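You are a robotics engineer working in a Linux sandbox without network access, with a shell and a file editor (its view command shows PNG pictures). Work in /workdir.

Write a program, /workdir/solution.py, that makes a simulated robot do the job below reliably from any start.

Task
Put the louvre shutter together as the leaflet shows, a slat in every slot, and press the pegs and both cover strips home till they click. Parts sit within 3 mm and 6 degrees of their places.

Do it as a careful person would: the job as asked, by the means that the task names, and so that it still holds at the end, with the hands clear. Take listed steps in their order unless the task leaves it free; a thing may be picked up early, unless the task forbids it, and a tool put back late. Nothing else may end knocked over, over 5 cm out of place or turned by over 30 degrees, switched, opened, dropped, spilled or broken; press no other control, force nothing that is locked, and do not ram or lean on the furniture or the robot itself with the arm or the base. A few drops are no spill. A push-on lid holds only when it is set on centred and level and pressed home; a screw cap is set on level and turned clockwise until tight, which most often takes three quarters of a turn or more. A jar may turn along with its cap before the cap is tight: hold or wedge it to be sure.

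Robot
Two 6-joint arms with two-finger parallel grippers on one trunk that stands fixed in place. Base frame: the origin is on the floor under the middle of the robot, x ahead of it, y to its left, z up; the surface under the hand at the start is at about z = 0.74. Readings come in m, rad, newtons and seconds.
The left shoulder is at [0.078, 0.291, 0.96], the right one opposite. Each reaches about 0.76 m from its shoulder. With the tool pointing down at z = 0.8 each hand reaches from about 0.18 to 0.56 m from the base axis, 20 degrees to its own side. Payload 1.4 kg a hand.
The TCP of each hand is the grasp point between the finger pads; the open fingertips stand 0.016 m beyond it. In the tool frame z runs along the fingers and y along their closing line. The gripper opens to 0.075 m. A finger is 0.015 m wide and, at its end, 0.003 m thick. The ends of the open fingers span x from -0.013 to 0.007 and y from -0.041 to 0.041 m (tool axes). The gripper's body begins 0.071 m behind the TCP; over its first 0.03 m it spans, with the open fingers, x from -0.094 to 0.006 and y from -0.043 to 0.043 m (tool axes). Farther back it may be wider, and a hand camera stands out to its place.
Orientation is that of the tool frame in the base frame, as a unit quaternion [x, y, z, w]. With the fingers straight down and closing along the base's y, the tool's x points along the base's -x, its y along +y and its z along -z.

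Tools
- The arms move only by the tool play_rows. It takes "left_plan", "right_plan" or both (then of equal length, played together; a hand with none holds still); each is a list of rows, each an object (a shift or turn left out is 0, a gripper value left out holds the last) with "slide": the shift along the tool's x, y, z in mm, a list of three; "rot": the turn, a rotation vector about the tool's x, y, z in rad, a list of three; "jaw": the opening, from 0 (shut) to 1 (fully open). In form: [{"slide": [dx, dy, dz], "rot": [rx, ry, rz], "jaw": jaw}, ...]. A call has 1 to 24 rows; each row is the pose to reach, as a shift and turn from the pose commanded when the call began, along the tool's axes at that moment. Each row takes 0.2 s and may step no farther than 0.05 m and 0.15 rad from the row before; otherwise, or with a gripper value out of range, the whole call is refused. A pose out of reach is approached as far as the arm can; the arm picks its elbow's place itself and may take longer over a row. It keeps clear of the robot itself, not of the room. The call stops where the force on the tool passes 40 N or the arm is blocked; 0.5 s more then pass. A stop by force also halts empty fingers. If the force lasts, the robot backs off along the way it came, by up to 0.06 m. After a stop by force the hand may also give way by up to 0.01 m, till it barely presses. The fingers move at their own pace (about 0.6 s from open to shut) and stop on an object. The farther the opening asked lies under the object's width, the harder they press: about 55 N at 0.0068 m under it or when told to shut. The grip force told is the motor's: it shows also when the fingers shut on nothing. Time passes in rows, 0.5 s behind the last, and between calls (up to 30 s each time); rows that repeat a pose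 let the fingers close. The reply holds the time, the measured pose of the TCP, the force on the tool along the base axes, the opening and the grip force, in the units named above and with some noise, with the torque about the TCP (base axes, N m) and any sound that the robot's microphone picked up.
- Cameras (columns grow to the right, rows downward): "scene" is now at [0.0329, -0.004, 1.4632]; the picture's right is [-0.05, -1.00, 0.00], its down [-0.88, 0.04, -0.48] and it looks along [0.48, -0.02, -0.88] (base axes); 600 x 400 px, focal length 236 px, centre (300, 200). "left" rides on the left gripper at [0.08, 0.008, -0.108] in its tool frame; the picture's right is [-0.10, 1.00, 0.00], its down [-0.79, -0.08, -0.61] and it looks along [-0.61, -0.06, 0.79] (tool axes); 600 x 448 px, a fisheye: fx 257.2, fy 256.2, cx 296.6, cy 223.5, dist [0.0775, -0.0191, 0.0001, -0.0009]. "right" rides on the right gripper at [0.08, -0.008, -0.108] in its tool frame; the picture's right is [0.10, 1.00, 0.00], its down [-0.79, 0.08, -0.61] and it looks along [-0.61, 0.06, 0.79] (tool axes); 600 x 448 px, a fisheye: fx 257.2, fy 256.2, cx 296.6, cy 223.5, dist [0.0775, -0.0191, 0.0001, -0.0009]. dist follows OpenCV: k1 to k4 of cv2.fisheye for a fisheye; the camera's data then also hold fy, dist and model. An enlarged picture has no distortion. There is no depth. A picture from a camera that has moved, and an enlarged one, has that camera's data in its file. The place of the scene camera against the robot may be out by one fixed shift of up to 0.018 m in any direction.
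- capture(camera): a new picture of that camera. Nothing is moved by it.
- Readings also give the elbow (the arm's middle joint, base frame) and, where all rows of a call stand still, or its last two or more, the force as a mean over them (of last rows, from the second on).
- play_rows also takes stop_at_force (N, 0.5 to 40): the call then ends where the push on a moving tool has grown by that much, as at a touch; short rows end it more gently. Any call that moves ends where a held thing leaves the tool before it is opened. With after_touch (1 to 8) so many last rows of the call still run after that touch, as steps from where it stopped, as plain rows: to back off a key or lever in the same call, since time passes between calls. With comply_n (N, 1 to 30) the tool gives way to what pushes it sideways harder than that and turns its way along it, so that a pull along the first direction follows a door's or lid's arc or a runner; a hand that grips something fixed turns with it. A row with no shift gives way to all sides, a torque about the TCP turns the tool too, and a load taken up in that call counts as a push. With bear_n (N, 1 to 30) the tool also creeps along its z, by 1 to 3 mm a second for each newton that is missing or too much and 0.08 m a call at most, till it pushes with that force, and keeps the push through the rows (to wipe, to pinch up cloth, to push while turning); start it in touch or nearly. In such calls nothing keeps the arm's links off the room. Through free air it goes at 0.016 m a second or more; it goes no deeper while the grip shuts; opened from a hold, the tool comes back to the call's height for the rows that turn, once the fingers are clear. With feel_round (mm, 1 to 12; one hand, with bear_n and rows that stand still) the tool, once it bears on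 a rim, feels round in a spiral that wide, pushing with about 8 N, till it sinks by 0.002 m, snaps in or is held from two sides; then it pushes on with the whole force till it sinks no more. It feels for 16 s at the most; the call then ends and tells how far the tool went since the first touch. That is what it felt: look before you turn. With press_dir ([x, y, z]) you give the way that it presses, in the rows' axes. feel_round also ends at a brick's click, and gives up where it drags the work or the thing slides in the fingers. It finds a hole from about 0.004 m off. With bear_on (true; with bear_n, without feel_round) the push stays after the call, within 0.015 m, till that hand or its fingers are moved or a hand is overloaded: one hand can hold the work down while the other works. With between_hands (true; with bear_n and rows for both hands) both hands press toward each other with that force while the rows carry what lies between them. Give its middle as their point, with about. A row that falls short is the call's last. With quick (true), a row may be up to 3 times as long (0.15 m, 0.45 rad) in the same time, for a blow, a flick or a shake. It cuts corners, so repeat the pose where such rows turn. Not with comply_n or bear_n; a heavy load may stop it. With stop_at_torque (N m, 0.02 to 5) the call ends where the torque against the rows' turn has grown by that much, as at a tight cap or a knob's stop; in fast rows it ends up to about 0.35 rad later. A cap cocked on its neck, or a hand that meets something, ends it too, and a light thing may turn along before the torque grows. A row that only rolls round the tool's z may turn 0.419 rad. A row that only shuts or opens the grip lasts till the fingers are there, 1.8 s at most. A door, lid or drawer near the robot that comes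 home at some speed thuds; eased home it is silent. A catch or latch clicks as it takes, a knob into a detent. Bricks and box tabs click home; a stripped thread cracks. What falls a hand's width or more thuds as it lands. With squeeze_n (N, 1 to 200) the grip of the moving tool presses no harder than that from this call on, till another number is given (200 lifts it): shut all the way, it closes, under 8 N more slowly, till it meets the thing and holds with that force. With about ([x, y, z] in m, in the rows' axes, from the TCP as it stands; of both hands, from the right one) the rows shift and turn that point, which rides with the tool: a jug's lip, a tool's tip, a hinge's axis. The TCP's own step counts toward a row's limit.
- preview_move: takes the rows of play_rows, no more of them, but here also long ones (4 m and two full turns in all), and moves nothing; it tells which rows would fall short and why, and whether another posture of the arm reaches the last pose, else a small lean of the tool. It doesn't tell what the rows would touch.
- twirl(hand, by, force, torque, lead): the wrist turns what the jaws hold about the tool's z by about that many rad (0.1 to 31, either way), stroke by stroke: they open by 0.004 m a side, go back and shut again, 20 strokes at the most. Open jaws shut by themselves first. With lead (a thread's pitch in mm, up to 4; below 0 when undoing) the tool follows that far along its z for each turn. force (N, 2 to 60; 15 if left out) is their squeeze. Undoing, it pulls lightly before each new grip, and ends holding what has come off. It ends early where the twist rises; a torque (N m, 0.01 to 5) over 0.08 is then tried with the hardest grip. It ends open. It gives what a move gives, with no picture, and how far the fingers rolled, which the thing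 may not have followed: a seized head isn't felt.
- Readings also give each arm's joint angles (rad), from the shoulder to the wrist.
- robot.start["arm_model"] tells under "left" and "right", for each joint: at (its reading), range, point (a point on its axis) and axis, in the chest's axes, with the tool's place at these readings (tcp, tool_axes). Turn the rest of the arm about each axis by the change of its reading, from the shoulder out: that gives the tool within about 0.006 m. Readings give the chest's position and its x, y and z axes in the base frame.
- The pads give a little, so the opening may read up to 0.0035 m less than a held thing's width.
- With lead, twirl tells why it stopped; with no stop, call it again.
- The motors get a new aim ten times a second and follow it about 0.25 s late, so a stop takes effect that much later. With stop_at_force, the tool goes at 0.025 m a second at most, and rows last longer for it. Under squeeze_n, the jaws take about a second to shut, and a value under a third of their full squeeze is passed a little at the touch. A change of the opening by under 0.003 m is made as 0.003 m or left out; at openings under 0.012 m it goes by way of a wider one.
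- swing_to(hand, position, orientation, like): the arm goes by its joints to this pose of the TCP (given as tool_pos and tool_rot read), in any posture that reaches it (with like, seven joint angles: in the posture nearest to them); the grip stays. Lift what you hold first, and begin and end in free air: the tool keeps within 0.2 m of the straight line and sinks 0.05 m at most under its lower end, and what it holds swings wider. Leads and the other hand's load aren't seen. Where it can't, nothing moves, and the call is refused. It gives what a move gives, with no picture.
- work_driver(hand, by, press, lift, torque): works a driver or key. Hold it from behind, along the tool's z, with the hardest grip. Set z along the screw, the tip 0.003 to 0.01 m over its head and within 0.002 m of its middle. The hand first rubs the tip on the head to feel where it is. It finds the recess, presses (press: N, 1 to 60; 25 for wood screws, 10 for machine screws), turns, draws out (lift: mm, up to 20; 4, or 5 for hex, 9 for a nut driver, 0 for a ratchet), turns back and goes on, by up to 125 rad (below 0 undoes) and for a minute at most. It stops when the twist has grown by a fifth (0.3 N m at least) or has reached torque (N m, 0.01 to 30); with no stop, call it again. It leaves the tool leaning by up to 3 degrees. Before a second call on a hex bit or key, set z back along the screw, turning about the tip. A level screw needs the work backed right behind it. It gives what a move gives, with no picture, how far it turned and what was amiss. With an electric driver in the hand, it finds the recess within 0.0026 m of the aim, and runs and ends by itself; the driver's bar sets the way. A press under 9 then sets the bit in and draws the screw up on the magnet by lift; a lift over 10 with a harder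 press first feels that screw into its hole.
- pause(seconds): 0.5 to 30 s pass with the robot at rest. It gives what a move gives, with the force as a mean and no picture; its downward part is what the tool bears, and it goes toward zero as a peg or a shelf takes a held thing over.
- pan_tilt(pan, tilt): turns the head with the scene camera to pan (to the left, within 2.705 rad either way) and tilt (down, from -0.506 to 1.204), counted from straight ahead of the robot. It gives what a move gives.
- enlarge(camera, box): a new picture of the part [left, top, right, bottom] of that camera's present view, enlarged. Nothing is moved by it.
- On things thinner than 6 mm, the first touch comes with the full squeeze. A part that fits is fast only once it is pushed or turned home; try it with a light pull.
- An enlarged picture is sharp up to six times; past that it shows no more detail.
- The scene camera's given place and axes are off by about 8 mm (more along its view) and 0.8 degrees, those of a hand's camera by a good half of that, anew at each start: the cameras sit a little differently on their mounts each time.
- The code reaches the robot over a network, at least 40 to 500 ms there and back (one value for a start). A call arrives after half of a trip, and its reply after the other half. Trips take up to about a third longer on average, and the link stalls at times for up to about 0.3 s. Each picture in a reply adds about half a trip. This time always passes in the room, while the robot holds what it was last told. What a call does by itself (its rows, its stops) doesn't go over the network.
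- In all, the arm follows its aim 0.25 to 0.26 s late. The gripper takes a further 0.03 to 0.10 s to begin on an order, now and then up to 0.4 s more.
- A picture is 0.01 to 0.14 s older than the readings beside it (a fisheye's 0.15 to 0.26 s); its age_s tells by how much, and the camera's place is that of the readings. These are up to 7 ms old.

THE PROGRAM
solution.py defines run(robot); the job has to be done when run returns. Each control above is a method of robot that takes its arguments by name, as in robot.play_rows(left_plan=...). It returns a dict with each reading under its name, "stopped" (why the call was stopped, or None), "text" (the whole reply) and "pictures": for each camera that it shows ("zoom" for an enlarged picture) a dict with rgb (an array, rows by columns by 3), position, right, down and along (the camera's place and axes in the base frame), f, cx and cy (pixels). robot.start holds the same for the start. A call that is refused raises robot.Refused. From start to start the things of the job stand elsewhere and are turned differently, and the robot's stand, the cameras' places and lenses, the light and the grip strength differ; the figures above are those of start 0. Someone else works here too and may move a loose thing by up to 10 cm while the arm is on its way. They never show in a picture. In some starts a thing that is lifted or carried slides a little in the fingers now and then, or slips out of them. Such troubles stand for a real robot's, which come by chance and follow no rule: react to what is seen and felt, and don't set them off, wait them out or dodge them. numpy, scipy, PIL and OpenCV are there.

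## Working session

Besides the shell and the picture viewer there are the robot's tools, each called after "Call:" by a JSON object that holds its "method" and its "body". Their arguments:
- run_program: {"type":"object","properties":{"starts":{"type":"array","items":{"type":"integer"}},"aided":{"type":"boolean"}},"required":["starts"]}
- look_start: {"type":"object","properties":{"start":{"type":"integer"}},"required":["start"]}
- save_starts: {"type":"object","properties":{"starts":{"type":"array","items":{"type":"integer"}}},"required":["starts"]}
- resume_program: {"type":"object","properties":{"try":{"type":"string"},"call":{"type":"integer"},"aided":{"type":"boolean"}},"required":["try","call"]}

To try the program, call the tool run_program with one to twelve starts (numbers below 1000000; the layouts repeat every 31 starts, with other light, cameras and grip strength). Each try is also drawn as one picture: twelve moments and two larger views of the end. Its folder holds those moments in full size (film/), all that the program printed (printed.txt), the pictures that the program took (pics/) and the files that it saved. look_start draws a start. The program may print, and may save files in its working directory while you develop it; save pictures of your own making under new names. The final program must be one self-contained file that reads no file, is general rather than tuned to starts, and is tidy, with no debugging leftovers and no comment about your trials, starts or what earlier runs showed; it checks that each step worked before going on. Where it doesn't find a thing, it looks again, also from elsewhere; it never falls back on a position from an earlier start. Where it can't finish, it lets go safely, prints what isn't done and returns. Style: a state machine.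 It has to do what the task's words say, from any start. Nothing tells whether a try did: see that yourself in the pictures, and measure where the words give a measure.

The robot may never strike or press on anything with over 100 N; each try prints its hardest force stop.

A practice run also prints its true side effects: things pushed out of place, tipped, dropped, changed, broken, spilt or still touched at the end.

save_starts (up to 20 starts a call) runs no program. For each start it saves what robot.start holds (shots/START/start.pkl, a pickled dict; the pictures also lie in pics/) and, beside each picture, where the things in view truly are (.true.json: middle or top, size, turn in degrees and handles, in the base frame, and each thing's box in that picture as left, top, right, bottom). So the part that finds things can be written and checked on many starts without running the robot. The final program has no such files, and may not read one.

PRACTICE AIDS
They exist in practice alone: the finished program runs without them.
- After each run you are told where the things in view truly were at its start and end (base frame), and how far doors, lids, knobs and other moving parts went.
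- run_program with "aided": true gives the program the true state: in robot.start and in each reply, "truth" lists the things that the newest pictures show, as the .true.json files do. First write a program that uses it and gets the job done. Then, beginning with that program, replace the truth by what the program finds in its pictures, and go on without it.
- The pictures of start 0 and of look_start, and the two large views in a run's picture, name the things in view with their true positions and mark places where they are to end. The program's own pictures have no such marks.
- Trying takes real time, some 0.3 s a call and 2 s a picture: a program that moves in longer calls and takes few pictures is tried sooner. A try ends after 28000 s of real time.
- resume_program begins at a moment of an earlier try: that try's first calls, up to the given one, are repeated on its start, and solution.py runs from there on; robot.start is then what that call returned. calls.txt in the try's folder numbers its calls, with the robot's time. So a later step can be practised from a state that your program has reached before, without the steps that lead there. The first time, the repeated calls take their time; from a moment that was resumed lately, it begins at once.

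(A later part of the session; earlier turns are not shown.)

```bash
cd /workdir; head -c 29000 src/i_work.py
```

```text
# ---------------------------------------------------------------- the hands' skills

HOVER = 0.07
PRESS = (10, 16, 21, 25, 29)
STUCK = {'peg': 11 * MM, 'slat': 30 * MM, 'strip': 4.5 * MM}  # standing out farther, a part has missed its way
SUNK = -4.5 * MM  # fingers that go deeper than this have not met the part
SLID, SWUNG = np.array([2.5, 0, 1, 0, 25, 0]) * MM, np.array([4, 0, 3, 0, 150, 0]) * MM


class Worker:
    """Takes, carries and presses parts, looking with the hand's camera before each fine move."""

    def __init__(self, cell, planner):
        self.cell, self.kit, self.planner = cell, cell.kit, planner

    def travel(self, hand, goal, jaw=None):
        hand.go(self.planner.route(hand, goal), jaw=jaw, hold=2)

    def hover(self, hand, T, jaw=None):
        self.travel(hand, raised(hand.arm.joints_for(T), HOVER), jaw)

    def park(self, hand):
        if np.abs(hand.arm.q - hand.rest).max() > 0.1:
            self.travel(hand, hand.rest)

    def withdraw(self, hand):
        """Takes a hand out of close quarters by the way it came."""
        way_out, hand.way_out = hand.way_out, None
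        if way_out:
            hand.relax()
            hand.line(*way_out, free=False, hold=2)

    def look(self, hand, parts, around=None):
        """Tells for each part whether the hand's camera sees it where it is believed to be."""
        view = self.cell.hand_view(hand, around)
        SEEN.clear()  #dbg
        seen = self.cell.see_all(view, parts)
        print(NCALL[0], hand.name[0], 'look', *SEEN)  #dbg
        return seen

    def confirm(self, hand, part):
        """Makes sure that a part is where it is believed to be; if that is unclear, its neighbours vouch for it."""
        seen = self.look(hand, self.neighbours(part))
        if seen[part] is False or True not in seen.values():
            if True in seen.values() or len(seen) == 1:
                self.kit.lose(part)
            raise Setback(f'the {part.name} is not where it was expected')

    def check_frame(self, seen):
        """Makes sure that the frame is in its place; what a hand's picture leaves open, the scene camera tells."""
        verdicts = [verdict for part, verdict in seen.items() if part.seat and part.bulky]
        if set(verdicts) <= {None}:
            verdicts = list(self.cell.see_all(self.cell.frame_view(), self.landmarks(self.kit.seats[0])).values())
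        if verdicts.count(True) <= verdicts.count(False):
            raise Setback('the frame is not where it was')

    def check_grip(self, hand):
        if not hand.holds():
            raise Setback(f'the {hand.held.name} is not in the fingers')

    def find_held(self, hand, view, landmarks=()):
        """Looks at a part that may have slid in the fingers; if that does not explain the picture, it has swung."""
        part = hand.held
        self.check_grip(hand)
        SEEN.clear()  #dbg
        if part.name != 'peg' or self.cell.fit(view, part).score < 0.85:
            hand.doubt_grip(SLID)
        fit = self.cell.fit(view, part)
        if fit.score < 0.75:
            self.cell.fit_wider(view, fit, lambda: hand.doubt_grip(SWUNG))
        seen = self.cell.see_all(view, [part, *landmarks])
        print(NCALL[0], hand.name[0], 'look held' if view.camera is hand.camera else 'look SCENE', *SEEN)  #dbg
        return seen

    def calibrate(self, hand):
        """Finds the errors of an arm and its camera from a first look at the bars."""
        self.cell.find_fingers(hand)
        bars = [bar for bar in self.kit.bars if bar.known()]
        for y in (0.1, 0.2, 0.0):
            self.travel(hand, hand.arm.joints_for(tool_down(0, (0.42, y * hand.side, 0.88))))
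            view = self.cell.hand_view(hand)
            fits = sorted((self.cell.fit(view, bar) for bar in bars), key=lambda fit: -fit.score * fit.count ** 0.5)
            SEEN.clear()  #dbg
            seen = [self.cell.see(view, fit.body, 0.6) for fit in fits if fit.count > 30]
            print(NCALL[0], 'calibrate', *SEEN)  #dbg
            hand.calibrated = seen.count(True) > 1
            if hand.calibrated:
                return
        raise Setback(f'the {hand.name} camera does not find the bars')

    def neighbours(self, part):
        """The part and those next to it, to steady the belief before the part itself is looked at."""
        if part.seat:
            return [bar for bar in self.landmarks(part.seat) if bar is not part] + [part]
        mates = [p for p in self.kit.carried_by(part.parent) if part.parent and p is not part]
        mates.sort(key=lambda p: norm((p.world() - part.world())[:3, 3]))
        return [part.parent] * (part.parent is self.kit.holder) + [part] + mates[:2]

    def landmarks(self, seat):
        """What shows where a seat is."""
        return sorted((part for part in self.kit.bars if part.seat), key=lambda part: part is not seat.host)

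    @staticmethod
    def surroundings(part, margin):
        """Points round a peg, for an enlarged picture; larger parts need none."""
        if part.name == 'peg':
            return apply(part.world(), block(part.shape.half + margin * np.array([1, 1, 0.3])))
        return None

    def grasp(self, move):
        hand, part, grasp = move.hand, move.part, move.grasp

        def goal(out):
            return part.world() @ grasp.taken @ shift(z=-out)

        clear = (31 if part.bulky else 17) * MM
        self.hover(hand, goal(clear), grasp.opening)
        self.confirm(hand, part)
        for _ in range(3):
            hand.line(goal(clear + 7 * MM), goal(clear), hold=2)
            if self.look(hand, [part], self.surroundings(part, 22 * MM))[part] is False:
                self.confirm(hand, part)
            hand.way_out = [goal(clear)]
            hand.line(goal(clear - 2 * MM), goal(0), pace=6 * MM, force=-1.2 * EZ * part.astray, free=False)
            miss = twist(goal(0), hand.tool())
            say(hand, 'at grasp', mm(miss))  #dbg
            if norm(miss[:3]) < (8 if part.astray else 5) * MM:
                break
            part.doubt(on_plane(2 * MM, 0.01))
        else:
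            raise Setback(f'the fingers do not get round the {part.name}')
        hand.grip(SHUT)
        part.origin = part.parent, part.T @ grasp.turn
        part.put(hand.arm, inv(grasp.held @ from_twist(miss * (1, 0, 1, 0, 1, 0))), np.zeros(6))
        hand.held, hand.way_out = part, None
        hand.doubt_grip(np.array([1.2, 0.3, 0.8 + 10 * abs(grasp.roll), 8, 15, 5]) * MM * (1 + part.astray))

    def fetch(self, move):
        hand, part = move.hand, move.part
        self.grasp(move)
        if not part.seat:
            hand.line(shift(z=26 * MM) @ hand.tool(), pace=7 * MM)
        self.check_grip(hand)
        if part.name == 'strip':
            self.look(hand, [part])

    def release(self, hand, parent, T, sigma):
        """Lets the held part go, believing it at a pose, and draws the fingers back."""
        part, opening = hand.held, hand.span() + (7 if hand.held.name == 'slat' else 12) * MM
        hand.relax()
        part.place(parent, T, sigma)
        part.last, hand.held, hand.way_out = T[:3, 3], None, None
        hand.grip(opening)
        hand.line(hand.tool() @ shift(z=-(36 if part.bulky else 20) * MM), free=False, hold=2)

    def lay(self, hand, target):
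        """Lays the held part down on the bench."""
        part = hand.held

        def goal(up):
            return shift(z=up) @ target @ inv(part.T)

        self.hover(hand, goal(20 * MM))
        self.find_held(hand, self.cell.hand_view(hand))
        hand.line(goal(15 * MM), goal(6 * MM))
        hand.line(goal(0), pace=4 * MM, force=-(1.5 + part.weight) * EZ, free=False)
        say(hand, 'laid', mm(twist(goal(0), hand.tool())))  #dbg
        moved = part.world() @ inv(target)
        T = flat(*part.world()[:2, 3], target[2, 3], yaw_of(moved)) @ pose(target[:3, :3])
        self.release(hand, None, T, np.zeros(6))
        part.shoved(SHOVED)
        self.confirm(hand, part)

    def set_down(self, hand):
        """Lowers the held part where the hand is, till it meets something, and lets it go."""
        part = hand.held
        height = apply(part.world(), block(part.shape.half))[:, 2].min() - TABLE
        hand.drive(hand.straight([shift(z=-height) @ hand.tool()], 10 * MM), stop_at_force=8)
        self.release(hand, None, part.world(), SHOVED)
        self.kit.lose(part)

    def draw(self, move):
        """Slides the rack along by one of its slats."""
        hand, slat, rack = move.hand, move.part, self.kit.rack
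        way, lift = (move.target - slat.world())[:3, 3], shift(z=3 * MM)
        self.grasp(move)
        start = hand.tool()
        try:
            self.check_grip(hand)
            hand.line(lift @ start, shift(*way) @ lift @ start, pace=8 * MM, force=1.5 * unit(way), free=False, hold=2)
        finally:
            moved = unit(way) * (unit(way) @ (hand.tool() - start)[:3, 3])
            say(hand, 'drawn', mm(way), mm((hand.tool() - start)[:3, 3]))  #dbg
            self.kit.drawn -= moved[0]
            rack.place(None, shift(*moved) @ rack.world(), SHOVED)
            self.release(hand, rack, rack.world() @ slat.origin[1], Kit.IN_RACK)
        if True not in self.look(hand, self.neighbours(slat)).values():
            raise Setback('the slat rack is not where it was drawn')

    def drag(self, move):
        """Slides the frame over the bench by its first stile."""
        hand, stile = move.hand, move.part
        self.grasp(move)
        try:
            self.check_grip(hand)
            hand.line(move.target @ inv(stile.T), pace=5 * MM, free=False, hold=2)
        finally:
            say(hand, 'dragged', mm(twist(move.target, stile.world())))  #dbg
            self.release(hand, None, flat(*stile.world()[:2, 3], BAR_Z, yaw_of(stile.world())), SHOVED)
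            self.kit.shove(2)
        self.check_frame(self.look(hand, self.landmarks(stile.seat)))

    def square(self, move):
        """Slides a stile along by one of its pegs, pushing ever harder till it lies level with the other."""
        hand, seat, first = move.hand, move.seat, self.kit.stiles[0]
        self.grasp(move)
        self.check_grip(hand)
        start, way = hand.tool(), first.world()[:3, 0] * self.kit.racking() * (1 if seat.host is first else -1)
        for force in np.arange(0, 5, 0.3):
            if (hand.tool() - start)[:3, 3] @ unit(way) < norm(way) - 0.5 * MM:
                hand.push(shift(*way) @ start, force * unit(way))
                say(hand, 'squaring', round(force, 1), mm(way), mm((hand.tool() - start)[:3, 3]))  #dbg
        self.release(hand, seat.host, self.kit.seat_pose(seat) @ seat.turn, Kit.IN_HOLDER)
        self.kit.shove(1.5)
        self.look(hand, self.landmarks(seat))

    def rake(self, move):
        """Draws a bar nearer with the back of a finger that lies on its far edge."""
        hand, bar = move.hand, move.part
        way = (move.target - bar.world())[:3, 3]

        def goal(up):
            return shift(z=up) @ bar.world() @ move.grasp.taken

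        self.hover(hand, goal(20 * MM), SHUT)
        self.confirm(hand, bar)
        hand.line(goal(22 * MM), goal(12 * MM))
        hand.way_out = [goal(25 * MM)]
        hand.line(goal(0), pace=4 * MM, force=-2.5 * EZ, free=False)
        say(hand, 'on the edge', mm((hand.tool() - goal(0))[:3, 3]))  #dbg
        hand.line(shift(*way) @ goal(0), pace=6 * MM, force=(1 + bar.weight) * unit(way) - 2.5 * EZ, free=False)
        say(hand, 'raked', mm(way), mm((hand.tool() - goal(0))[:3, 3]))  #dbg
        moved = unit(way) * (unit(way) @ (hand.tool() - goal(0))[:3, 3])
        bar.place(None, shift(*moved) @ bar.world(), on_plane(8 * MM, 0.08))
        hand.way_out = [shift(z=25 * MM) @ hand.tool()]
        self.withdraw(hand)
        self.confirm(hand, bar)

    def touch(self, hand, part, local, landmarks):
        """Sets the shut fingers on a part."""
        def goal(out):
            return part.world() @ local @ shift(z=-out)

        self.hover(hand, goal(12 * MM), SHUT)
        self.check_frame(self.look(hand, landmarks))
        hand.line(goal(14 * MM), goal(6 * MM))
        hand.way_out = [goal(22 * MM)]
        hand.line(goal(4 * MM), goal(-3 * MM), pace=4 * MM, free=False)

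    def brace(self, hand, seat, bulks):
        """Holds the first stile down with a hand's fingertips, if the other arm leaves room for it."""
        cost, local = self.planner.bracing(hand, seat, self.kit.layout(self.cell.other(hand).held), bulks)
        print('brace', round(cost, 1), mm(local[:3, 3]))  #dbg
        if np.isfinite(cost):
            self.touch(hand, seat.host, local, self.landmarks(seat))
            hand.push(hand.tool(), -22 * EZ)
            say(hand, 'braced', mm(twist(seat.host.world() @ local, hand.tool())))  #dbg
            seat.host.doubt(on_plane(1.5 * MM, 0.008))
        return bool(np.isfinite(cost))

    def tamp(self, move, forces):
        """Presses on a part with the fingertips, ever harder till it snaps or is home.

        Tells how far it stands out, by the light pushes, as the fingertips give under hard ones.
        Where they slip off a slat, the picture has to tell.
        """
        hand, seat, part, local, snaps = move.hand, move.seat, move.part, move.grasp.taken, self.cell.snaps
        self.touch(hand, part, local, self.landmarks(seat) + [part])
        home, way = self.kit.seat_pose(seat) @ seat.turn @ local, seat.direction()
        proud = np.inf

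        def miss():
            return apply(hand.tool(), FINGERTIP * EZ) - apply(home, FINGERTIP * EZ)

        for force in forces:
            hand.push(shift(*(3 * MM + miss() @ way) * way) @ home, force * way)
            say(hand, 'tamped', force, mm(-miss() @ way), mm(twist(home, hand.tool())))  #dbg
            proud = min(proud, -miss() @ way) if force < 26 else proud
            if (self.cell.snaps > snaps or norm(np.cross(miss(), way)) > 9 * MM
                    or (force > 15 and proud > STUCK[seat.name]) or (seat.name == 'slat' and proud < MM)):
                break
        seat.snaps += self.cell.snaps - snaps
        self.withdraw(hand)
        self.kit.settle(seat, 0 if seat.snaps else proud)
        self.kit.shove(0.6)
        seen = self.look(hand, self.landmarks(seat) + [part])[part]
        print('   to go', mm(self.kit.to_go(seat, part)))  #dbg
        return self.kit.to_go(seat, part) if proud < SUNK and seen and seat.name == 'slat' else proud


Knack = collections.namedtuple('Knack', 'bite light firm short rock')
KNACKS = {'rail': Knack(6 * MM, 4, 6, 0.0, (0, 0.025, 0.012)),
          'stile': Knack(6 * MM, 5, 7, 0.0, (0.025, 0, 0.004)),
          'peg': Knack(8 * MM, 0, 4, 4 * MM, (0, 0, 0)),
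          'slat': Knack(10 * MM, 0, 3, 0.7 * MM, (0, 0, 0)),
          'strip': Knack(5.5 * MM, 4, 5, 3 * MM, (0.02, 0, 0.008))}


class Fitting:
    """Brings the part that a hand holds into a seat.

    Its knack tells how deep it is once it has surely entered, the pushes (N) for entering and for
    going on, how far short of home the fingers may leave it, and how to rock it when it sticks.
    `bias` is how far aside the part is meant to go, and `drift` how far aside the arm is seen to trail.
    """
    PROBES = np.array([0, 0, 0, 1.8, -1.8, 3.5, -3.5]) * MM

    def __init__(self, worker, move):
        self.worker, self.kit, self.cell = worker, worker.kit, worker.cell
        self.hand, self.seat, self.part = move.hand, move.seat, move.part
        self.knack, self.eyes = KNACKS[self.part.name], [self.hand]
        self.bias, self.drift = np.zeros((2, 3))
        self.level = self.part in self.kit.bars
        self.bearing = (1 + self.part.weight) * self.level
        ends = self.part.grasps.turns
        off = inv(self.kit.seat_pose(self.seat)) @ (self.part.world() if self.part.seat else move.target)
        self.seat.turn = ends[(ends * off).sum((1, 2)).argmax()]

    def run(self):
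        if self.part.seat:
            self.brace()
            self.send_home()
            return self.let_go()
        self.arrive()
        self.brace()
        for attempt, probe in enumerate(self.PROBES):
            self.line_up(probe, low=(3.5 if attempt % 2 else 2.3) * MM)
            if self.enter() and self.send_home():
                return self.let_go()
            self.back_off(second_opinion=attempt > 0)
        raise Setback(f'the {self.part.name} does not enter its seat')

    def goal(self, out, rock=0):
        """The tool's pose with the part that far out; a slight lean is let be, as mending it stirs up friction."""
        part, seat = self.part, self.seat
        T = shift(*self.bias - self.drift) @ self.kit.seat_pose(seat, bool(part.seat)) @ seat.outside(out) @ seat.turn
        most = np.array([0.012, 0.01, min(0.25 * MM / part.shape.half[0], 0.012)]) * (0.4 if part.seat else 1)
        lean, foot = np.clip(twist(T, part.world())[3:], -most, most), shift(z=-part.shape.half[2])
        return T @ foot @ turn(*lean + rock * np.array(self.knack.rock)) @ inv(foot) @ inv(part.T)

    def to_go(self):
        return self.kit.to_go(self.seat, self.part)

    def across(self, vector):
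        way = self.seat.direction()
        return (vector - way * (vector @ way)) * (1, 1, not self.level)

    def miss(self):
        """How far the part is beside the line along which it is meant to go."""
        return self.across((self.hand.tool() - self.goal(0))[:3, 3] - self.drift)

    def aim_off(self, share):
        self.drift = np.clip(self.drift + share * self.miss(), -4 * MM, 4 * MM)

    def landmarks(self):
        return [bar for bar in self.worker.landmarks(self.seat) if bar is not self.part]

    def look(self):
        for eye in self.eyes:
            self.worker.look(eye, [self.part] + self.landmarks(), self.worker.surroundings(self.part, 35 * MM))

    def viewpoint(self, T):
        """The tool pose nearest to T, across the stiles, where the held part's near end shows before the bench."""
        hand, part, across = self.hand, self.part, self.seat.host.world()[:3, 1]
        box = block(part.shape.half)
        end = apply(part.T, box[box[:, 0] * part.T[0, 0] > 0])
        wood = [(p.shape, U) for p, U in self.kit.layout(part).items() if {'slat'} != {p.name, part.name} <= PALE]
        for aside in sorted(np.arange(-60, 61, 5) * MM, key=abs):
            U = shift(*aside * across) @ T
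            eye = apply(U, hand.mount[:3, 3])
            rays = unit(apply(U, end) - eye)
            if (leeway(hand.arm.rough_joints(U)) > 0.1
                    and all(np.isinf(first_hit(eye, rays, shape, W, 6 * MM)).all() for shape, W in wood)):
                return U
        return T

    def arrive(self, second_opinion=False):
        """Looks at the part and its seat from a little above it, on request with the scene camera as well."""
        hand, seat, worker = self.hand, self.seat, self.worker
        q = raised(hand.arm.joints_for(shift(z=25 * MM * self.level) @ self.goal(seat.depth + 8 * MM)), HOVER)
        if self.part.name in ('slat', 'strip'):
            q = hand.arm.joints_for(self.viewpoint(hand.arm.pose_at(q)))
        worker.travel(hand, q)
        worker.check_frame(worker.find_held(hand, self.cell.hand_view(hand), self.landmarks()))
        if second_opinion:
            view = self.cell.scene_view(apply(self.part.world(), block(self.part.shape.half + 30 * MM)))
            worker.find_held(hand, view, self.landmarks())

    def brace(self):
        hand, other = self.hand, self.cell.other(self.hand)
        if self.level:
            bulks = [hand.bulk(T) for T in (None, self.goal(self.seat.depth), self.goal(0))]
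            self.eyes += [other] * self.worker.brace(other, self.seat, bulks)
            if not self.part.seat:
                hand.line(shift(z=8 * MM) @ self.goal(self.seat.depth + 11 * MM))

    def line_up(self, probe, low):
        """Brings the part before the mouth; a slat comes in a little low, where its slot's floor guides it."""
        hand, slat = self.hand, self.part.name == 'slat'
        ready = self.seat.depth + (6 * MM + low if slat else 4 * MM)
        self.bias = probe * unit(self.across(hand.tool()[:3, 0])) * (not self.level) - low * unit(self.across(EZ)) * slat
        for _ in range(4):
            hand.line(self.goal(ready + 7 * MM), self.goal(ready), pace=7 * MM, free=not self.level, hold=2)
            self.aim_off(0.4)
            self.look()
            say(hand, 'ready', mm(np.r_[self.miss() @ hand.tool()[:3, :3], self.drift @ hand.tool()[:3, :3]]))  #dbg
            if norm(self.miss()) < (1.8 if slat else 1.3) * MM or (self.level and self.to_go() < self.seat.depth):
                break
        hand.way_out = [self.goal(ready), shift(z=25 * MM) @ self.goal(ready)]

    def slide(self, until, most, stuck=False):
        """Slides the part on; where it sticks, rocks it and pushes harder, up to a limit.

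        Bars slide on the bench, which brings them to the height of their mates.
        """
        hand, way = self.hand, self.seat.direction()
        stiffness, force, stride = 1 / (hand.give(way) ** 2 @ STIFFNESS), 0.3 * self.bearing, 15 * MM
        for _ in range(14):
            before = self.to_go()
            if before < until + MM:
                return True
            aim, rocked = max(before - stride, until - MM), stuck or not any(self.knack.rock)
            rocks = (1, -1, 1, -1, 0) if stuck and any(self.knack.rock) else (0,)
            hand.line(self.goal(before - MM), *(self.goal(aim, rock) for rock in rocks),
                      force=force * way - self.bearing * EZ, pace=4 * MM, free=False)
            after = self.to_go()
            say(hand, 'slide', round(force, 1), len(rocks), mm(after), mm(twist(self.goal(after), hand.tool())))  #dbg
            stuck = before - after < max(0.4 * (before - aim), 0.7 * MM)
            if stuck and rocked and force >= most:
                break
            force = np.clip(force + max(0.6 * stiffness * (after - aim), 1.2 * stuck), 0, most)
            stride = MM if stuck else np.clip(2 * (before - after), 3 * MM, 15 * MM if force < most or not most else 4 * MM)
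        return self.to_go() < until + MM

    def enter(self):
        """Tells whether the part goes in. A stile may give way to a bar, and the fingers may walk down a strip."""
        inside = self.seat.depth - self.knack.bite
        for _ in range(3):
            arrived = self.slide(max(inside - 2 * MM, 3 * MM), self.knack.light)
            if self.level or not arrived:
                self.kit.shove()
                if self.part.name == 'strip':
                    self.hand.doubt_grip(np.array([1.5, 0, 3, 0, 30, 0]) * MM)
                self.look()
            if not (arrived and inside <= self.to_go() < self.seat.depth - 2 * MM):
                break
        if self.to_go() < inside:
            self.seat.fill(self.part)
        return self.to_go() < inside

    def feel_top(self):
        """A peg that has missed its hole stands on the stile, which tells how far it reaches out of the fingers."""
        part, way, beyond = self.part, self.seat.direction(), self.seat.depth - self.to_go()
        H = np.r_[way, np.cross(part.world()[:3, 3], way)] @ (part.jacobian() - self.seat.host.jacobian())
        self.cell.belief.update(H[None] / (1.5 * MM), [-beyond / (1.5 * MM)])

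    def back_off(self, second_opinion):
        """A peg or strip that has missed stays where it came down, which tells how to aim the next time."""
        self.worker.check_grip(self.hand)
        if self.seat.name in ('peg', 'strip'):
            print('   miss', mm(self.miss()), mm(self.to_go()))  #dbg
            self.aim_off(0.5)
        if self.seat.name == 'peg' and not self.part.seat:
            self.feel_top()
        if self.part.seat:
            self.seat.vacate()
        self.hand.line(self.goal(self.seat.depth + 8 * MM), pace=6 * MM, free=False)
        self.kit.shove(0.5)
        if self.level or (self.part.name == 'peg' and not second_opinion):
            self.hand.doubt_grip(SLID / 2)
        else:
            self.arrive(second_opinion)

    def send_home(self):
        """Pushes the part as far as the fingers can take it; beside a rail they cannot follow a slat."""
        hand, seat, way, snaps = self.hand, self.seat, self.seat.direction(), self.cell.snaps
        short = max(self.knack.short, self.part.grasps.short, 21 * MM * (seat is self.kit.slat_seats[-1]))
        self.bias = self.bias / 4
        self.slide(short, self.knack.firm)
        if self.level:
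            self.square_up()
        for force in PRESS[:4] if seat.name == 'peg' and not self.part.astray else ():
            if self.cell.snaps == snaps and (force < 20 or self.to_go() < STUCK['peg']):
                hand.push(self.goal(max(self.to_go() - 3 * MM, 0)), force * way)
                say(hand, 'pressed', force, mm(self.to_go()), mm(twist(self.goal(0), hand.tool())))  #dbg
        seat.snaps += self.cell.snaps - snaps
        return seat.snaps or self.to_go() < {'slat': min(short + 10 * MM, 31 * MM), 'peg': 19.5 * MM}.get(seat.name, 1)

    def square_up(self):
        """The first stile gives way a little under the push, so the joint is looked at and mended."""
        for _ in range(4):
            self.hand.line(self.goal(self.to_go()), force=-self.bearing * EZ, pace=4 * MM, free=False, hold=2)
            self.kit.shove()
            self.look()
            say(self.hand, 'square', mm(self.to_go()), mm(self.kit.skew(self.seat, self.part)))  #dbg
            if self.to_go() < MM and self.kit.skew(self.seat, self.part) < 0.005:
                return
            self.slide(-0.5 * MM, self.knack.firm, stuck=True)

    def let_go(self):
        hand, seat, part, worker = self.hand, self.seat, self.part, self.worker
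        left = self.to_go()
        if len(self.eyes) > 1:
            hand.relax()
            worker.withdraw(self.eyes[1])
        worker.release(hand, seat.host, part.world(), SHOVED)
        self.kit.settle(seat, left)
        self.kit.shove(0.6)
        seen = [worker.look(eye, self.landmarks() + [part])[part] for eye in self.eyes]
        print('   seated', part.name, mm(left), mm(twist(seat.host.world() @ seat.local @ seat.turn, part.world())))  #dbg
        if False in seen and True not in seen and not seat.snaps:
            self.kit.lose(part)
            raise Setback(f'the {part.name} is not seen in its seat')
```

```bash
cd /workdir; tail -c +29001 src/i_work.py; cat dev/hooks.py
```

```text
# ======== dev hooks
import pickle, time
np.set_printoptions(precision=4, suppress=True, linewidth=170)
WALL=[0,0]; SEEN=[]; LOG=[]; CALLS=[]; NCALL=[0]
def _clean(r): return {k:v for k,v in r.items() if k not in('pictures','arm_model')}
_call=Cell.call
def call(self,control,**a):
    t0=time.time(); r=_call(self,control,**a); NCALL[0]+=1; WALL[0]+=time.time()-t0
    CALLS.append(dict(n=NCALL[0],wall=time.time()-t0,control=control,a=a,r=_clean(r),q={H.name:H.arm.q.copy() for H in self.hands}))
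    if r.get('heard'): print(f"[{NCALL[0]}] SOUND",r.get('heard'))
    if r['stopped']: print(f"[{NCALL[0]}] STOP {r['stopped'][:150]}")
    if 'out of reach' in r['text']: print(f"[{NCALL[0]}] SHORT",[l[50:] for l in r['text'].splitlines() if 'out of reach' in l])
    return r
Cell.call=call
_picture=Cell.picture
def picture(self,camera,box=None):
    t0=time.time(); p=_picture(self,camera,box); NCALL[0]+=1; WALL[1]+=time.time()-t0
    pickle.dump(dict(n=NCALL[0],tag=str(NCALL[0]),cam=camera,box=box,pic=p,r=CALLS[-1]['r'] if CALLS else None),_LOG); _LOG.flush(); return p
Cell.picture=picture
def dump():
    print('wall calls/pics',np.round(WALL),'cpu',round(time.process_time()))
    pickle.dump(CALLS,open('calls.pkl','wb'))
import sys,types,builtins,traceback
_OUT=open('out.txt','w',buffering=1); _LOG=open('logs.pkl','wb')
def print(*a,**k): builtins.print(*a,**k,file=_OUT)
def _alias():
    m=types.ModuleType('<run_path>'); m.__dict__.update(globals()); sys.modules['<run_path>']=m
def say(h,*tag):
    print(NCALL[0],h.name[0],*tag,'F',np.round(h.force,1),'w',round(h.width*1e3,1))
def mm(v): return np.round(np.asarray(v)*1e3,1)
def save_state(j):
    _alias(); c=j.cell; r=c.robot; c.robot=None; o,sc=c.overview,j.scene; c.overview=j.scene=None
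    pickle.dump((j,NCALL[0]),open(f'state_{NCALL[0]}.pkl','wb')); c.robot=r; c.overview=o; j.scene=sc
_choose=Job.choose
def choose(self):
    n=sum(s.done for s in self.kit.seats)
    if n>=UNTIL or time.time()-T0>BUDGET: return None
    seat=next((s for s in self.kit.seats if not s.done),None)
    if seat and not seat.part: save_state(self)
    return _choose(self)
Job.choose=choose
_begin=Job.begin
def begin(self):
    m=self.move
    if m:
        g=m.grasp; extra=('roll',g.roll,'taken',mm(g.taken[:3,3]),'lean',np.round(g.taken[:2,2],2)) if g else ('held',)
        what='mend' if m.part.seat and m.skill=='insert' else m.skill+'!'*(m.skill=='lay' and not m.seat)
        print(f'=== {NCALL[0]} t={CALLS[-1]["r"]["time"] if CALLS else 0} wall={time.time()-T0:.0f} seat',self.kit.seats.index(self.seat or self.kit.seats[0]),m.hand.name,m.part.name,what,round(m.cost,1),*extra)
    return _begin(self)
Job.begin=begin
T0=time.time()
def run(robot):
    try:
        if RESUME:
            _alias(); j,NCALL[0]=pickle.load(open(RESUME,'rb')); j.cell.robot=robot; j.cell.scene_view(); j.run(j.choose)
        else:
            j=Job(robot); j.run(j.clear_view)
        print('END',[int(s.done) for s in j.kit.seats])
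    except Exception: print(traceback.format_exc())
    dump()

def on_drop(j,hand,part):
    print('DROP',part.name,mm(part.world()[:3,3]))
_survey=Job.survey
def survey(j):
    if j.worker:
        _alias(); c=j.cell; r=c.robot; c.robot=None; o,sc=c.overview,j.scene; c.overview=j.scene=None
        pickle.dump((j,NCALL[0]),open(f'survey_{NCALL[0]}.pkl','wb')); c.robot=r; c.overview=o; j.scene=sc
    t0=time.time(); n=NCALL[0]; SEEN.clear(); s=_survey(j); print(n,'SURVEY',round(time.time()-t0),'s; missing',[p.name for p in j.kit.missing()],*SEEN[:30]); return s
Job.survey=survey
_search=Job.search
def search(j):
    print(NCALL[0],'SEARCH',mm(j.lookouts[-1])); s=_search(j); print('   missing',[p.name for p in j.kit.missing()],'astray',[(p.name,mm(p.world()[:3,3]),p.world()[2,:3].round(2)) for p in j.kit.pieces if p.astray]); return s
Job.search=search
_travel=Worker.travel
def travel(w,hand,goal,jaw=None):
    seat=next((s for s in w.kit.seats if not s.done),None); n=w.kit.seats.index(seat) if seat else -1
    if hand.held and n in PLAN and hand.held.name==seat.name and not hand.held.seat:
        u=PLAN.pop(n); stops=w.planner.route(hand,goal); q=np.vstack([np.linspace(a,b,12) for a,b in zip([hand.arm.q]+stops,stops)])
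        P=np.array([hand.arm.pose_at(a)[:2,3] for a in q]); d=np.r_[0,np.cumsum(norm(np.diff(P,axis=0)))]; k=min(int(np.searchsorted(d,u*d[-1])),len(q)-1)
        hand.go(stops[:k//12]+[q[k]]); print(NCALL[0],'FORCED DROP',hand.held.name,mm(hand.held.world()[:3,3]))
        hand.grip(hand.span()+12*MM); hand.grip(SHUT); raise Setback('forced drop')
    return _travel(w,hand,goal,jaw)
Worker.travel=travel
PLAN={}
_init=Job.__init__
def init(j,robot):
    _init(j,robot); sig=np.r_[robot.start['left_tool_pos'],robot.start['right_tool_pos']]
    for s,plan in DROPS:
        if norm(sig-s)<4*MM: PLAN.update(plan); print('PLAN',plan)
Job.__init__=init
```

```bash
cd /workdir; cat dev/cal.py; cat dev/lib.py; ls /tmp/cal; cat dev/sum.py
```

```text
"""cal.py [-f] run... : survey + calibration with the current source on recorded replies"""
exec(open('/workdir/dev/lib.py').read())
import os,builtins
def mm(v): return np.round(np.asarray(v)*1e3,1)
def say(*a): pass
class Replay:
    class Refused(Exception): pass
    def __init__(s,run):
        s.start=pickle.load(open(f'/workdir/shots/{run.split("start")[1]}/start.pkl','rb'))
        s.calls=[c for c in pickle.load(open(f'/workdir/runs/{run}/calls.pkl','rb')) if c['n']<40]; s.pics={}
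        f=open(f'/workdir/runs/{run}/logs.pkl','rb')
        while True:
            l=pickle.load(f)
            if l['n']>40: break
            s.pics[l['n']]=l
        s.k=0; s.n=0
    def step(s,**a):
        c=s.calls[s.k]; s.k+=1; s.n=NCALL[0]=c['n']; return c['r']
    play_rows=pause=pan_tilt=step
    def near(s,camera,box):
        hi=s.calls[s.k]['n']; L=[l for n,l in s.pics.items() if s.n<n<hi and l['cam']==camera and (l['box'] is None)==(box is None)]
        return min(L,key=lambda l:0 if box is None else np.abs(np.array(l['box'])-box).sum())['pic']
    def capture(s,camera): return {'pictures':{camera:s.near(camera,None)}}
    def enlarge(s,camera,box): return {'pictures':{'zoom':s.near(camera,box)}}
def errors(j,run):
    s=run.split('start')[1]; tr=json.load(open(f'/workdir/shots/{s}/pics/000_scene.true.json')); tr=tr['things'] if isinstance(tr,dict) else tr
    t=[c['r']['truth'] for c in j.cell.robot.calls if c['r'].get('truth')]; T=sum(t,[])+tr
    P=[p for p in j.kit.pieces if p.known() and any(p.name in x["name"] for x in T)]; A=np.array([p.world()[:3,3] for p in P])
    B=np.array([min((np.array(x['centre']) for x in T if p.name in x['name'] and 'centre' in x),key=lambda c:norm(c-a)) for p,a in zip(P,A)])
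    ok=norm(A-B)<.06; a,b=A[ok,:2]-A[ok,:2].mean(0),B[ok,:2]-B[ok,:2].mean(0); z=(a@[1,-1j]*(b@[1,1j])).sum(); R=rot((0,0,np.angle(z)))[:2,:2]
    e=(A[:,:2]-A[ok,:2].mean(0))@R.T-(B[:,:2]-B[ok,:2].mean(0)); m=j.cell.head.parent
    return f'shift {mm((A-B)[ok].mean(0)[:2])} yaw {np.angle(z)*1e3:.0f} scale {((a*a).sum()/abs(z)-1)*1e3:.0f} bars {mm(norm(e[:4]))} rest {mm(np.median(norm(e[4:])))} max {mm(norm(e[4:]).max())} cam z {(m.T[2,3]-j.cell.robot.pics[min(n for n,l in j.cell.robot.pics.items() if l["cam"]=="scene")]["pic"]["position"][2])*1e3:.0f} tilt {mm(rotvec(m.T)[:2])}'
def surveyed(run,fresh=False):
    fn=f'/tmp/cal/{run}.pkl'; os.makedirs('/tmp/cal',exist_ok=True)
    m=types.ModuleType('<run_path>'); m.__dict__.update(globals()); sys.modules['<run_path>']=m
    if os.path.exists(fn) and not fresh: return pickle.load(open(fn,'rb'))
    j=Job(Replay(run)); j.clear_view(); SEEN.clear(); j.survey(); j.seen=list(SEEN); pickle.dump(j,open(fn,'wb')); return j
if __name__=='__main__':
  for run in [a for a in sys.argv[1:] if a[0]!='-']:
    t=time.time(); j=surveyed(run,'-f' in sys.argv); print('##',run,round(time.time()-t),'s',*[s for s in j.seen if s[:4] not in ('slat','peg:')],[p.name for p in j.kit.missing()]); print('   ',errors(j,run))
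    try: j.chart()
    except Exception as e: print('   !!',repr(e))
    print('   ',errors(j,run)); print('    R',mm(j.cell.right.arm.error[:12]).round(),'L',mm(j.cell.left.arm.error[:12]).round())
import glob,pickle,sys,time,json
for _f in sorted(glob.glob('/workdir/src/*.py')): exec(compile(open(_f).read(),_f,'exec'))
SEEN=[]; NCALL=[0]
np.set_printoptions(precision=4,suppress=True,linewidth=170)
def save(ims,cols=1,fn='/tmp/a.png'):
    w=max(i.shape[1] for i in ims); rows=[]
    for k in range(0,len(ims),cols):
        h=max(i.shape[0] for i in ims[k:k+cols]); r=np.zeros((h,w*cols,3),np.uint8)
        for j,i in enumerate(ims[k:k+cols]): r[:i.shape[0],j*w:j*w+i.shape[1]]=np.clip(i,0,255) if i.ndim==3 else np.clip(i,0,255)[...,None]
        rows.append(r)
    cv2.imwrite(fn,np.vstack(rows)[...,::-1])
def log_of(s): return pickle.load(open(f'/workdir/runs/{"011" if s<10 else "012"}_start{s}/log.pkl','rb'))
def draw_fit(im,f,sc=1,col=(0,255,0)):
    if len(f.edges)<1: return im
    px,n,J=f.project(f.offset); w,s=f.measure(px,n,3)
    for u,a,b in zip(px,w,s): cv2.circle(im,tuple(np.round((u+.5)*sc-.5).astype(int).tolist()),1 if sc>1 else 0,col if b>0 and abs(a)<1 else (255,0,0),-1)
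    return im
def rectify(v,T,ax,lim,res,at=0):
    a=np.arange(lim[0],lim[1],res); b=np.arange(lim[2],lim[3],res)[::-1]
    X=np.full((len(b),len(a),3),float(at)); X[...,ax[0]]=a[None]; X[...,ax[1]]=b[:,None]
    u=v.project(apply(T,X)); im=cv2.remap(v.rgb,u[...,0].astype(np.float32),u[...,1].astype(np.float32),cv2.INTER_CUBIC)
    return np.clip(im,0,255).astype(np.uint8),a,b
def grid(im,a,b,step=.005):
    im=im.copy()
    for x in np.arange(np.ceil(a.min()/step),a.max()/step):
        i=int(np.argmin(abs(a-x*step))); im[::4,i]=(0,255,255) if x%2==0 else (0,120,255)
        if x%2==0: cv2.putText(im,f'{x*step*1000:.0f}',(i+1,10),0,.35,(255,255,255))
    for y in np.arange(np.ceil(b.min()/step),b.max()/step):
        i=int(np.argmin(abs(b-y*step))); im[i,::4]=(0,255,255) if y%2==0 else (0,120,255)
        if y%2==0: cv2.putText(im,f'{y*step*1000:.0f}',(1,i-1),0,.35,(255,255,255))
    return im
import types
def load_state(fn):
    m=types.ModuleType('<run_path>'); m.__dict__.update(globals()); sys.modules['<run_path>']=m
    return pickle.load(open(fn,'rb'))[0]
def log_at(run):
    import os
    if os.path.exists(f'/workdir/runs/{run}/log.pkl'): return {l['n']:l for l in pickle.load(open(f'/workdir/runs/{run}/log.pkl','rb'))}
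    f=open(f'/workdir/runs/{run}/logs.pkl','rb'); o={}
    while True:
        try: l=pickle.load(f); o[l['n']]=l
        except EOFError: return o
COLS=[(255,0,0),(0,160,0),(0,0,255),(220,140,0),(160,0,200),(0,170,170),(0,0,0)]
def scatter(series,xl,yl,title='',size=300,line=False):
    im=np.full((size,size,3),255,np.uint8)
    def P(x,y): return int((x-xl[0])/(xl[1]-xl[0])*size),int(size-(y-yl[0])/(yl[1]-yl[0])*size)
    cv2.line(im,P(xl[0],0),P(xl[1],0),(200,200,200)); cv2.line(im,P(0,yl[0]),P(0,yl[1]),(200,200,200)); cv2.rectangle(im,(0,0),(size-1,size-1),(0,0,0))
    for c,(x,y) in zip(itertools.cycle(COLS),series):
        for a,b in zip(x,y):
            if np.isfinite(a+b): cv2.circle(im,P(a,b),2,c,-1)
    cv2.putText(im,f'{title} x{xl} y{yl}',(3,12),0,.38,(0,0,0)); return im
038_start20.pkl
038_start22.pkl
038_start23.pkl
038_start26.pkl
import sys,re,glob
for d in sorted(glob.glob(f'/workdir/runs/{sys.argv[1]}_*'),key=lambda s:int(s.split('start')[1])):
    print('##',d.split('/')[-1]); cur=None; out=[]
    for l in open(d+'/out.txt'):
        m=re.match(r'=== (\d+) t=([\d.]+) wall=\S+ seat (\d+) (\w)\w+ (\w+) (\S+)',l)
        if m: out.append(f'{m[1]}:s{m[3]}{m[4]}'+('' if m[6] in('insert','lay') else f'({m[6]})'))
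        elif ' ready ' in l: out[-1]+='.'
        elif 'SOUND' in l: out[-1]+='*' if 'snap' in l else '~'
        elif 'REVIEW' in l: out.append('R'+l.split('racking')[1].split()[0])
        elif 'MARGIN' in l: out.append('M'+l.split()[1])
        elif l.startswith('Setback'): out.append('!['+l[9:].strip().replace('the ','')+']')
        elif l.startswith(('DROP','SKIPPED','Traceback','END','RESCUE')) or 'SHORT' in l: out.append('<'+l.strip()[:70]+'>')
        elif 'STOP' in l: out.append('<STOP '+l.split('hand):')[-1][:28]+'>')
    print(' '.join(out))
```

```bash
cd /workdir; cp -r src src_038; python3 dev/cal.py 038_start20 038_start22 038_start26 2>&1 | cut -c1-260; python3 dev/sum.py 038 | cut -c1-900
```

```text
## 038_start20 0 s stile:0.92/463/12.4 stile:0.95/463/0.7 stile:0.94/463/0.3 stile:0.89/420/3.9 stile:0.87/451/2.2 rail:0.93/258/1.4 rail:0.81/259/0.6 peg holder:0.97/188/2.2 strip:0.81/162/3.4 strip:0.96/176/0.7 []
    shift [ 8.8 -9.2] yaw 9 scale 10 bars [1.5 1.4 2.5 1.8] rest 2.1 max 29.7 cam z 10 tilt [-9.5 10.7]
12 calibrate rail:0.84/254/20.7 stile:0.76/250/2.7 rail:0.67/215/0.5 stile:0.85/300/0.8
16 calibrate stile:0.89/431/18.2 rail:0.76/250/6.4 rail:0.75/256/0.1 stile:0.85/228/0.5
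    shift [ 8.9 -9.3] yaw 9 scale 10 bars [1.4 1.3 2.6 1.7] rest 2.1 max 29.7 cam z 10 tilt [-9.7 10.5]
    R [11. -5.  6.  2.  2.  1. -2. -0. -1. 11. 17. -3.] L [ 6. -6.  2.  1. -5.  2. -3. -3. -6. -8.  3. 20.]
## 038_start22 0 s stile:0.88/463/33.4 stile:0.81/463/2.1 wider0.59>0.61 stile:0.59/463/30.1 stile:0.67/463/1.7 rail:0.85/259/1.3 rail:0.87/206/1.7 peg holder:0.91/188/3.0 strip:0.87/176/3.9 strip:0.78/176/1.7 []
    shift [  5.2 -16.8] yaw 10 scale -9 bars [ 0.9 18.5  5.5  2.4] rest 2.6 max 34.8 cam z 24 tilt [-7.4  0.8]
12 calibrate stile:0.91/313/19.6 stile:0.66/256/5.1 rail:0.72/242/0.4 rail:0.60/136/0.1
16 calibrate stile:0.90/421/37.4 wider0.27>0.45 rail:0.27/225/3.3 stile:0.68/426/4.4 wider0.06>0.52 rail:0.06/144/0.1
    shift [  5.2 -16.3] yaw 10 scale -9 bars [ 0.9 18.8  5.5  2.5] rest 2.7 max 34.8 cam z 23 tilt [-6.9  0.7]
    R [ -7.  -9.   6.   5.  -0. -14.  -8.  -0.   9.  38. -21.   2.] L [  8. -13.   3.  -2.  -3.  -7.   3.  -0.  -4.   2.   6.   7.]
## 038_start26 0 s stile:0.87/463/22.1 stile:0.91/463/2.9 stile:0.94/463/0.3 stile:0.85/451/15.9 stile:0.93/451/1.9 rail:0.85/256/1.5 rail:0.83/257/1.7 peg holder:0.96/188/2.7 strip:0.92/176/1.6 strip:0.88/137/1.4 []
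    shift [-15.3  -5.2] yaw 1 scale 7 bars [2.8 3.2 2.3 3.2] rest 2.2 max 28.5 cam z 4 tilt [ -6.4 -14. ]
12 calibrate stile:0.92/449/24.5 stile:0.81/328/1.1 rail:0.72/247/0.4 rail:0.70/110/0.3
16 calibrate stile:0.93/449/20.9 wider0.13>0.58 stile:0.13/365/0.9 wider0.50>0.66 rail:0.50/151/0.5 wider0.07>0.42 rail:0.07/84/0.6
18 calibrate stile:0.84/356/7.1 wider0.15>0.43 rail:0.15/215/2.0 wider0.10>0.66 rail:0.10/71/0.1 wider0.23>0.62 stile:0.23/314/2.3
20 calibrate wider0.58>0.60 stile:0.58/451/6.4 wider0.44>0.55 rail:0.44/220/10.4 wider0.27>0.48 rail:0.27/193/10.2 wider0.15>0.31 stile:0.15/258/15.5
   !! Setback('the right camera does not find the bars')
    shift [-15.3  -5.3] yaw 1 scale 7 bars [2.8 3.2 2.3 3. ] rest 2.2 max 28.5 cam z 4 tilt [ -6.6 -14.1]
    R [ 17.  -5.  16.  11.  39. -10.   2.   7.   8.  65. -33.   1.] L [ -8.  11.   3. -10.   4.  -7.   8.  -5.  -1.   7. -42. -20.]
## 038_start19
18:s0r 34:s1l <[50] SHORT ["arm can: row 7 (row 7: the arm would meet the robot's bod>. 70:s2r <[85] SHORT ["rm can: row 5 (row 5: the arm would meet the robot's body>. 106:s3r..... 183:s4r.* 209:s5r...* 238:s6r...* 263:s7r ![forced drop] <DROP peg [ 300.5 -264.5  804.1]> 296:s7r ![peg is not where it was expected] M-8.0 ![no hand can bring a peg to its place] M-8.0 ![no hand can bring a peg to its place] M-8.0 ![no hand can bring a peg to its place] M-8.0 ![no hand can bring a peg to its place] M-8.0 ![no hand can bring a peg to its place] M-8.0 ![no hand can bring a peg to its place] <END [1, 1, 1, 1, 1, 1, 1, 0, 0, 0, 0, 0, 0, 0, 0, 0, 0, 0, 0]>
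## 038_start20
18:s0r(lay!) 33:s0r 49:s1l. 85:s2r. 120:s3r(lay!) 136:s3l. 175:s4r..* 199:s5r....* 226:s6r.................. ![peg does not enter its seat] 318:s6r..* 336:s7r...* 364:s8l.... 391:s9l....... 444:s9l(tamp) 452:s10l. 471:s10l(tamp) 479:s11l............. 567:s11l(tamp) 575:s12l.. 605:s12l(tamp) 613:s13l.......... 687:s14l.... 734:s14l(tamp) 742:s15l........ ![slat does not enter its seat] 825:s15l. 841:s15l(tamp) 849:s16l.. 880:s16l(tamp) R2.7 890:s17r(square) R0.8 905:s17l. 923:s17r(tamp)* 934:s18l.......... 997:s18r(tamp)* R0.7 <END [1, 1, 1, 1, 1, 1, 1, 1, 1, 1, 1, 1, 1, 1, 1, 1, 1, 1, 1]>
## 038_start21
18:s0l 33:s1l. 68:s2r.. 107:s3r. 144:s4r...* 177:s5r............* <STOP  the arm was blocked; the co> 232:s6r..* 257:s7r....* 284:s8l(draw) 296:s8l... 321:s8l(tamp) 329:s9l... 353:s9l(tamp) 361:s10l.. 383:s10l(tamp) 391:s11l(draw) 402:s11l.. 424:s12l.. 445:s12l(tamp) 453:s13l.. 481:s13l(tamp) 489:s14l.... 527:s15l..... 567:s16l...... 608:s16l(tamp) R0.3 618:s17l...... 656:s17r(tamp)* 667:s18l ![forced drop] <DROP strip [587.6 120.9 862.8]> 690:s18l.... 717:s18r(tamp) 729:s18r(tamp) ![strip does not go home] M-8.0 ![no hand can bring a strip to its place] M-8.0 ![no hand can bring a strip to its place] M-8.0 837:s18r(drag) <STOP  the force on the tool passe> ![right hand was stopped on its way] M-8.0 M-8.0 882:s2r(mend) ![rail is not in fingers] <END [1, 1, 0, 0, 1, 1, 1, 1, 1, 1, 1, 1, 1, 1, 1, 1, 1, 1, 0]>
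## 038_start22
M0.0 18:s0r 34:s1r ![rail is not where it was expected] 41:s0r ![stile is not where it was expected] M0.0 48:s0r ![stile is not where it was expected] M0.0 55:s0r ![stile is not where it was expected] M0.0 62:s0r ![stile is not where it was expected] M0.0 69:s0r ![stile is not where it was expected] M0.0 78:s0r ![stile is not where it was expected] M0.0 85:s0l 100:s1r. 124:s2r(drag) 135:s1l(mend) 223:s2r. 258:s3r(lay!) 275:s3r(drag) ![frame is not where it was] 293:s1l(mend) 377:s2r(mend) 401:s3l ![stile is not where it was expected] 411:s3l ![stile is not where it was expected] 420:s3l ![stile is not where it was expected] 429:s3l ![stile is not where it was expected] 438:s3l ![stile is not where it was expected] 447:s3l ![stile is not where it was expected] 456:s3l ![stile is not where it was expected] <END [1, 1, 1, 0, 0, 0, 0, 0, 0, 0, 0, 0, 0, 0, 0, 0, 0, 0, 0]>
## 038_start23
![not found: strip, strip] 57:s0l(lay!) 72:s0r 89:s1l. 125:s2r ![rail is not where it was expected] 134:s2r. 168:s3r. 204:s4r..* 228:s5r..* 255:s6r....* 285:s7r...* 312:s8l(draw) 324:s8l.... 358:s9l....... 417:s9l(tamp) 425:s10l(draw) 437:s10l... 461:s10l(tamp) 469:s11l.... 516:s11l(tamp) 524:s12l......... 594:s12l(tamp) 602:s13l...... 667:s13l(tamp) 675:s14l.... 722:s14l(tamp) 730:s15l.. 751:s15l(tamp) 759:s16l ![forced drop] <DROP slat [383.8 116.7 838.5]> 779:s16r ![slat is not in fingers] <DROP slat [418.1 131.5 771. ]> 802:s16r. 822:s16l(tamp) R2.4 835:s17r(square) R0.3 853:s17r ![fingers do not get round strip] R0.2 872:s17r ![fingers do not get round strip] R0.2 893:s17r ![fingers do not get round strip] R0.2 914:s17r ![fingers do not get round strip] R0.1 933:s17r ![strip is not where it was expected] R0.1 950:s17l ![fingers do not get round strip] R0.2 976:s17l ![fingers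 do not 
## 038_start24
18:s0r(lay!) 33:s0r ![stile is not where it was expected] ![not found: stile] 84:s0r ![stile is not where it was expected] ![not found: stile] ![not found: stile] 147:s0l ![stile is not where it was expected] 154:s0l ![stile is not where it was expected] ![not found: stile] <END [0, 0, 0, 0, 0, 0, 0, 0, 0, 0, 0, 0, 0, 0, 0, 0, 0, 0, 0]>
## 038_start25
18:s0r 34:s1l.... 82:s2r. 118:s3r.. 167:s4r.* 192:s5r....* 227:s6r...* 252:s7r...* 280:s8l(draw) 292:s8l.. 319:s8r(tamp) 328:s9l......... 386:s10l(draw) 397:s10l.. 419:s11l.. 444:s11l(tamp) 453:s12l......... 529:s13l..... 563:s14l... 586:s15l. 605:s16l.... 642:s16l(tamp) R1.0 652:s17l... 673:s17r(tamp)* 683:s18l ![forced drop] <DROP strip [623.9 168.3 841.7]> 705:s18l.... 732:s18r(tamp) ![strip does not go home] 751:s18r ![strip is not where it was expected] M-8.0 766:s18r(drag) ![fingers do not get round stile] 791:s18r................. ![strip does not enter its seat] 911:s18r.... 928:s18r(tamp)* R0.7 <END [1, 1, 1, 1, 1, 1, 1, 1, 1, 1, 1, 1, 1, 1, 1, 1, 1, 1, 1]>
## 038_start26
![right camera does not find bars] ![right camera does not find bars] ![right camera does not find bars] 56:s0r ![stile is not where it was expected] 78:s0r 94:s1l. 132:s2r ![rail is not where it was expected] 141:s2r ![rail is not where it was expected] 149:s2r ![rail is not where it was expected] 157:s2r ![rail is not where it was expected] 165:s2r ![rail is not where it was expected] 173:s2r ![rail is not where it was expected] 181:s2r ![rail is not where it was expected] 189:s2r ![rail is not where it was expected] <END [1, 1, 0, 0, 0, 0, 0, 0, 0, 0, 0, 0, 0, 0, 0, 0, 0, 0, 0]>
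## 038_start27
18:s0r(lay!) 34:s0r 51:s1r.. 80:s2r. 115:s3r(lay!) 131:s3l. 218:s4r.* 243:s5r... 270:s5l(mend) 356:s5l(tamp)* 367:s6r....* 397:s7r.* 421:s8l(draw) 434:s8l......... ![slat does not enter its seat] 520:s8l. 537:s8r(tamp) 547:s9l. 568:s10l. 593:s10r(tamp) 603:s11l(draw) 616:s11l... 656:s12l... 679:s13l...... 730:s14l. 751:s15l.... 799:s16l ![forced drop] <DROP slat [395.4  93.2 833.5]> 820:s16r......... ![slat does not enter its seat] 899:s16r........... ![slat does not enter its seat] 973:s16r........ ![slat does not enter its seat] 1041:s16r........... ![slat does not enter its seat] 1117:s16r........... ![slat does not enter its seat] <END [1, 1, 1, 1, 1, 1, 1, 1, 1, 1, 1, 1, 1, 1, 1, 1, 0, 0, 0]>
## 038_start28
18:s0r(lay!) 34:s0r 50:s1l. 88:s2r. 124:s3r... 171:s4r.* 195:s5r...* 224:s6r....* 255:s7r(drag) 266:s7r.* 290:s8l...... 340:s8r(tamp) 350:s9l....... 410:s9l(tamp) 418:s10l. 439:s10l(tamp) 447:s11l...... 501:s11l(tamp) 511:s12l.. 542:s12l(tamp) 550:s13l. 571:s14l.... 622:s14l(tamp) 632:s15l.... 682:s15l(tamp) 692:s16l.. 721:s16l(tamp) R2.8 733:s17r(square) R-1.8 753:s17r(square) R-0.1 772:s17l....... 842:s17r(tamp)* 852:s18l ![forced drop] <DROP strip [520.   15.9 823.3]> 876:s18l ![strip is not in fingers] <DROP strip [544.6  47.7 777.7]> 893:s18l ![strip is not where it was expected] 908:s18l ![strip is not where it was expected] 923:s18l ![strip is not where it was expected] 943:s18l ![fingers do not get round strip] 966:s18l ![strip is not where it was expected] 989:s18l ![strip is not where it was expected] <END [1, 1, 1, 1, 1, 1, 1, 1, 1, 1, 1, 1, 1, 1, 1, 1, 1, 1, 0]>
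## 038_start29
18:s0r(lay!) 34:s0l 51:s1l. 85:s2r. 120:s3r(lay!) 136:s3r.. 182:s4r.* 207:s5r.* 230:s6r......* 265:s7r...* 295:s8l................ ![slat does not enter its seat] 396:s8l.. 410:s9l. 432:s10l... 470:s11l.. 493:s11l(tamp) 501:s12l... 537:s13l. 556:s14l.. 581:s15l......... 644:s16l. 663:s16l(tamp) R1.3 673:s17l.... 697:s17r(tamp)* 707:s18l... 730:s18r(tamp)* R1.4 <END [1, 1, 1, 1, 1, 1, 1, 1, 1, 1, 1, 1, 1, 1, 1, 1, 1, 1, 1]>
## 038_start30
18:s0r 34:s1l. 69:s2r. 105:s3r(lay!) 121:s3l.. 161:s4r..* 187:s5r..........* 238:s6r.* 259:s7r.* <STOP  the arm was blocked; the co> 283:s8l.. 310:s8r(tamp) 320:s9l. 345:s9r(tamp) 355:s10l. 377:s10r(tamp) 387:s11l.......... 464:s11r(tamp) 474:s12l..... 528:s12r(tamp) 538:s13l... 573:s13r(tamp) 583:s14l..... 636:s14r(tamp) 646:s15l..... 691:s15r(tamp) 700:s16l. 719:s16r(tamp) R0.7 730:s17l. 748:s17r(tamp)* 758:s18l. 776:s18l(tamp)* R0.9 <END [1, 1, 1, 1, 1, 1, 1, 1, 1, 1, 1, 1, 1, 1, 1, 1, 1, 1, 1]>
```

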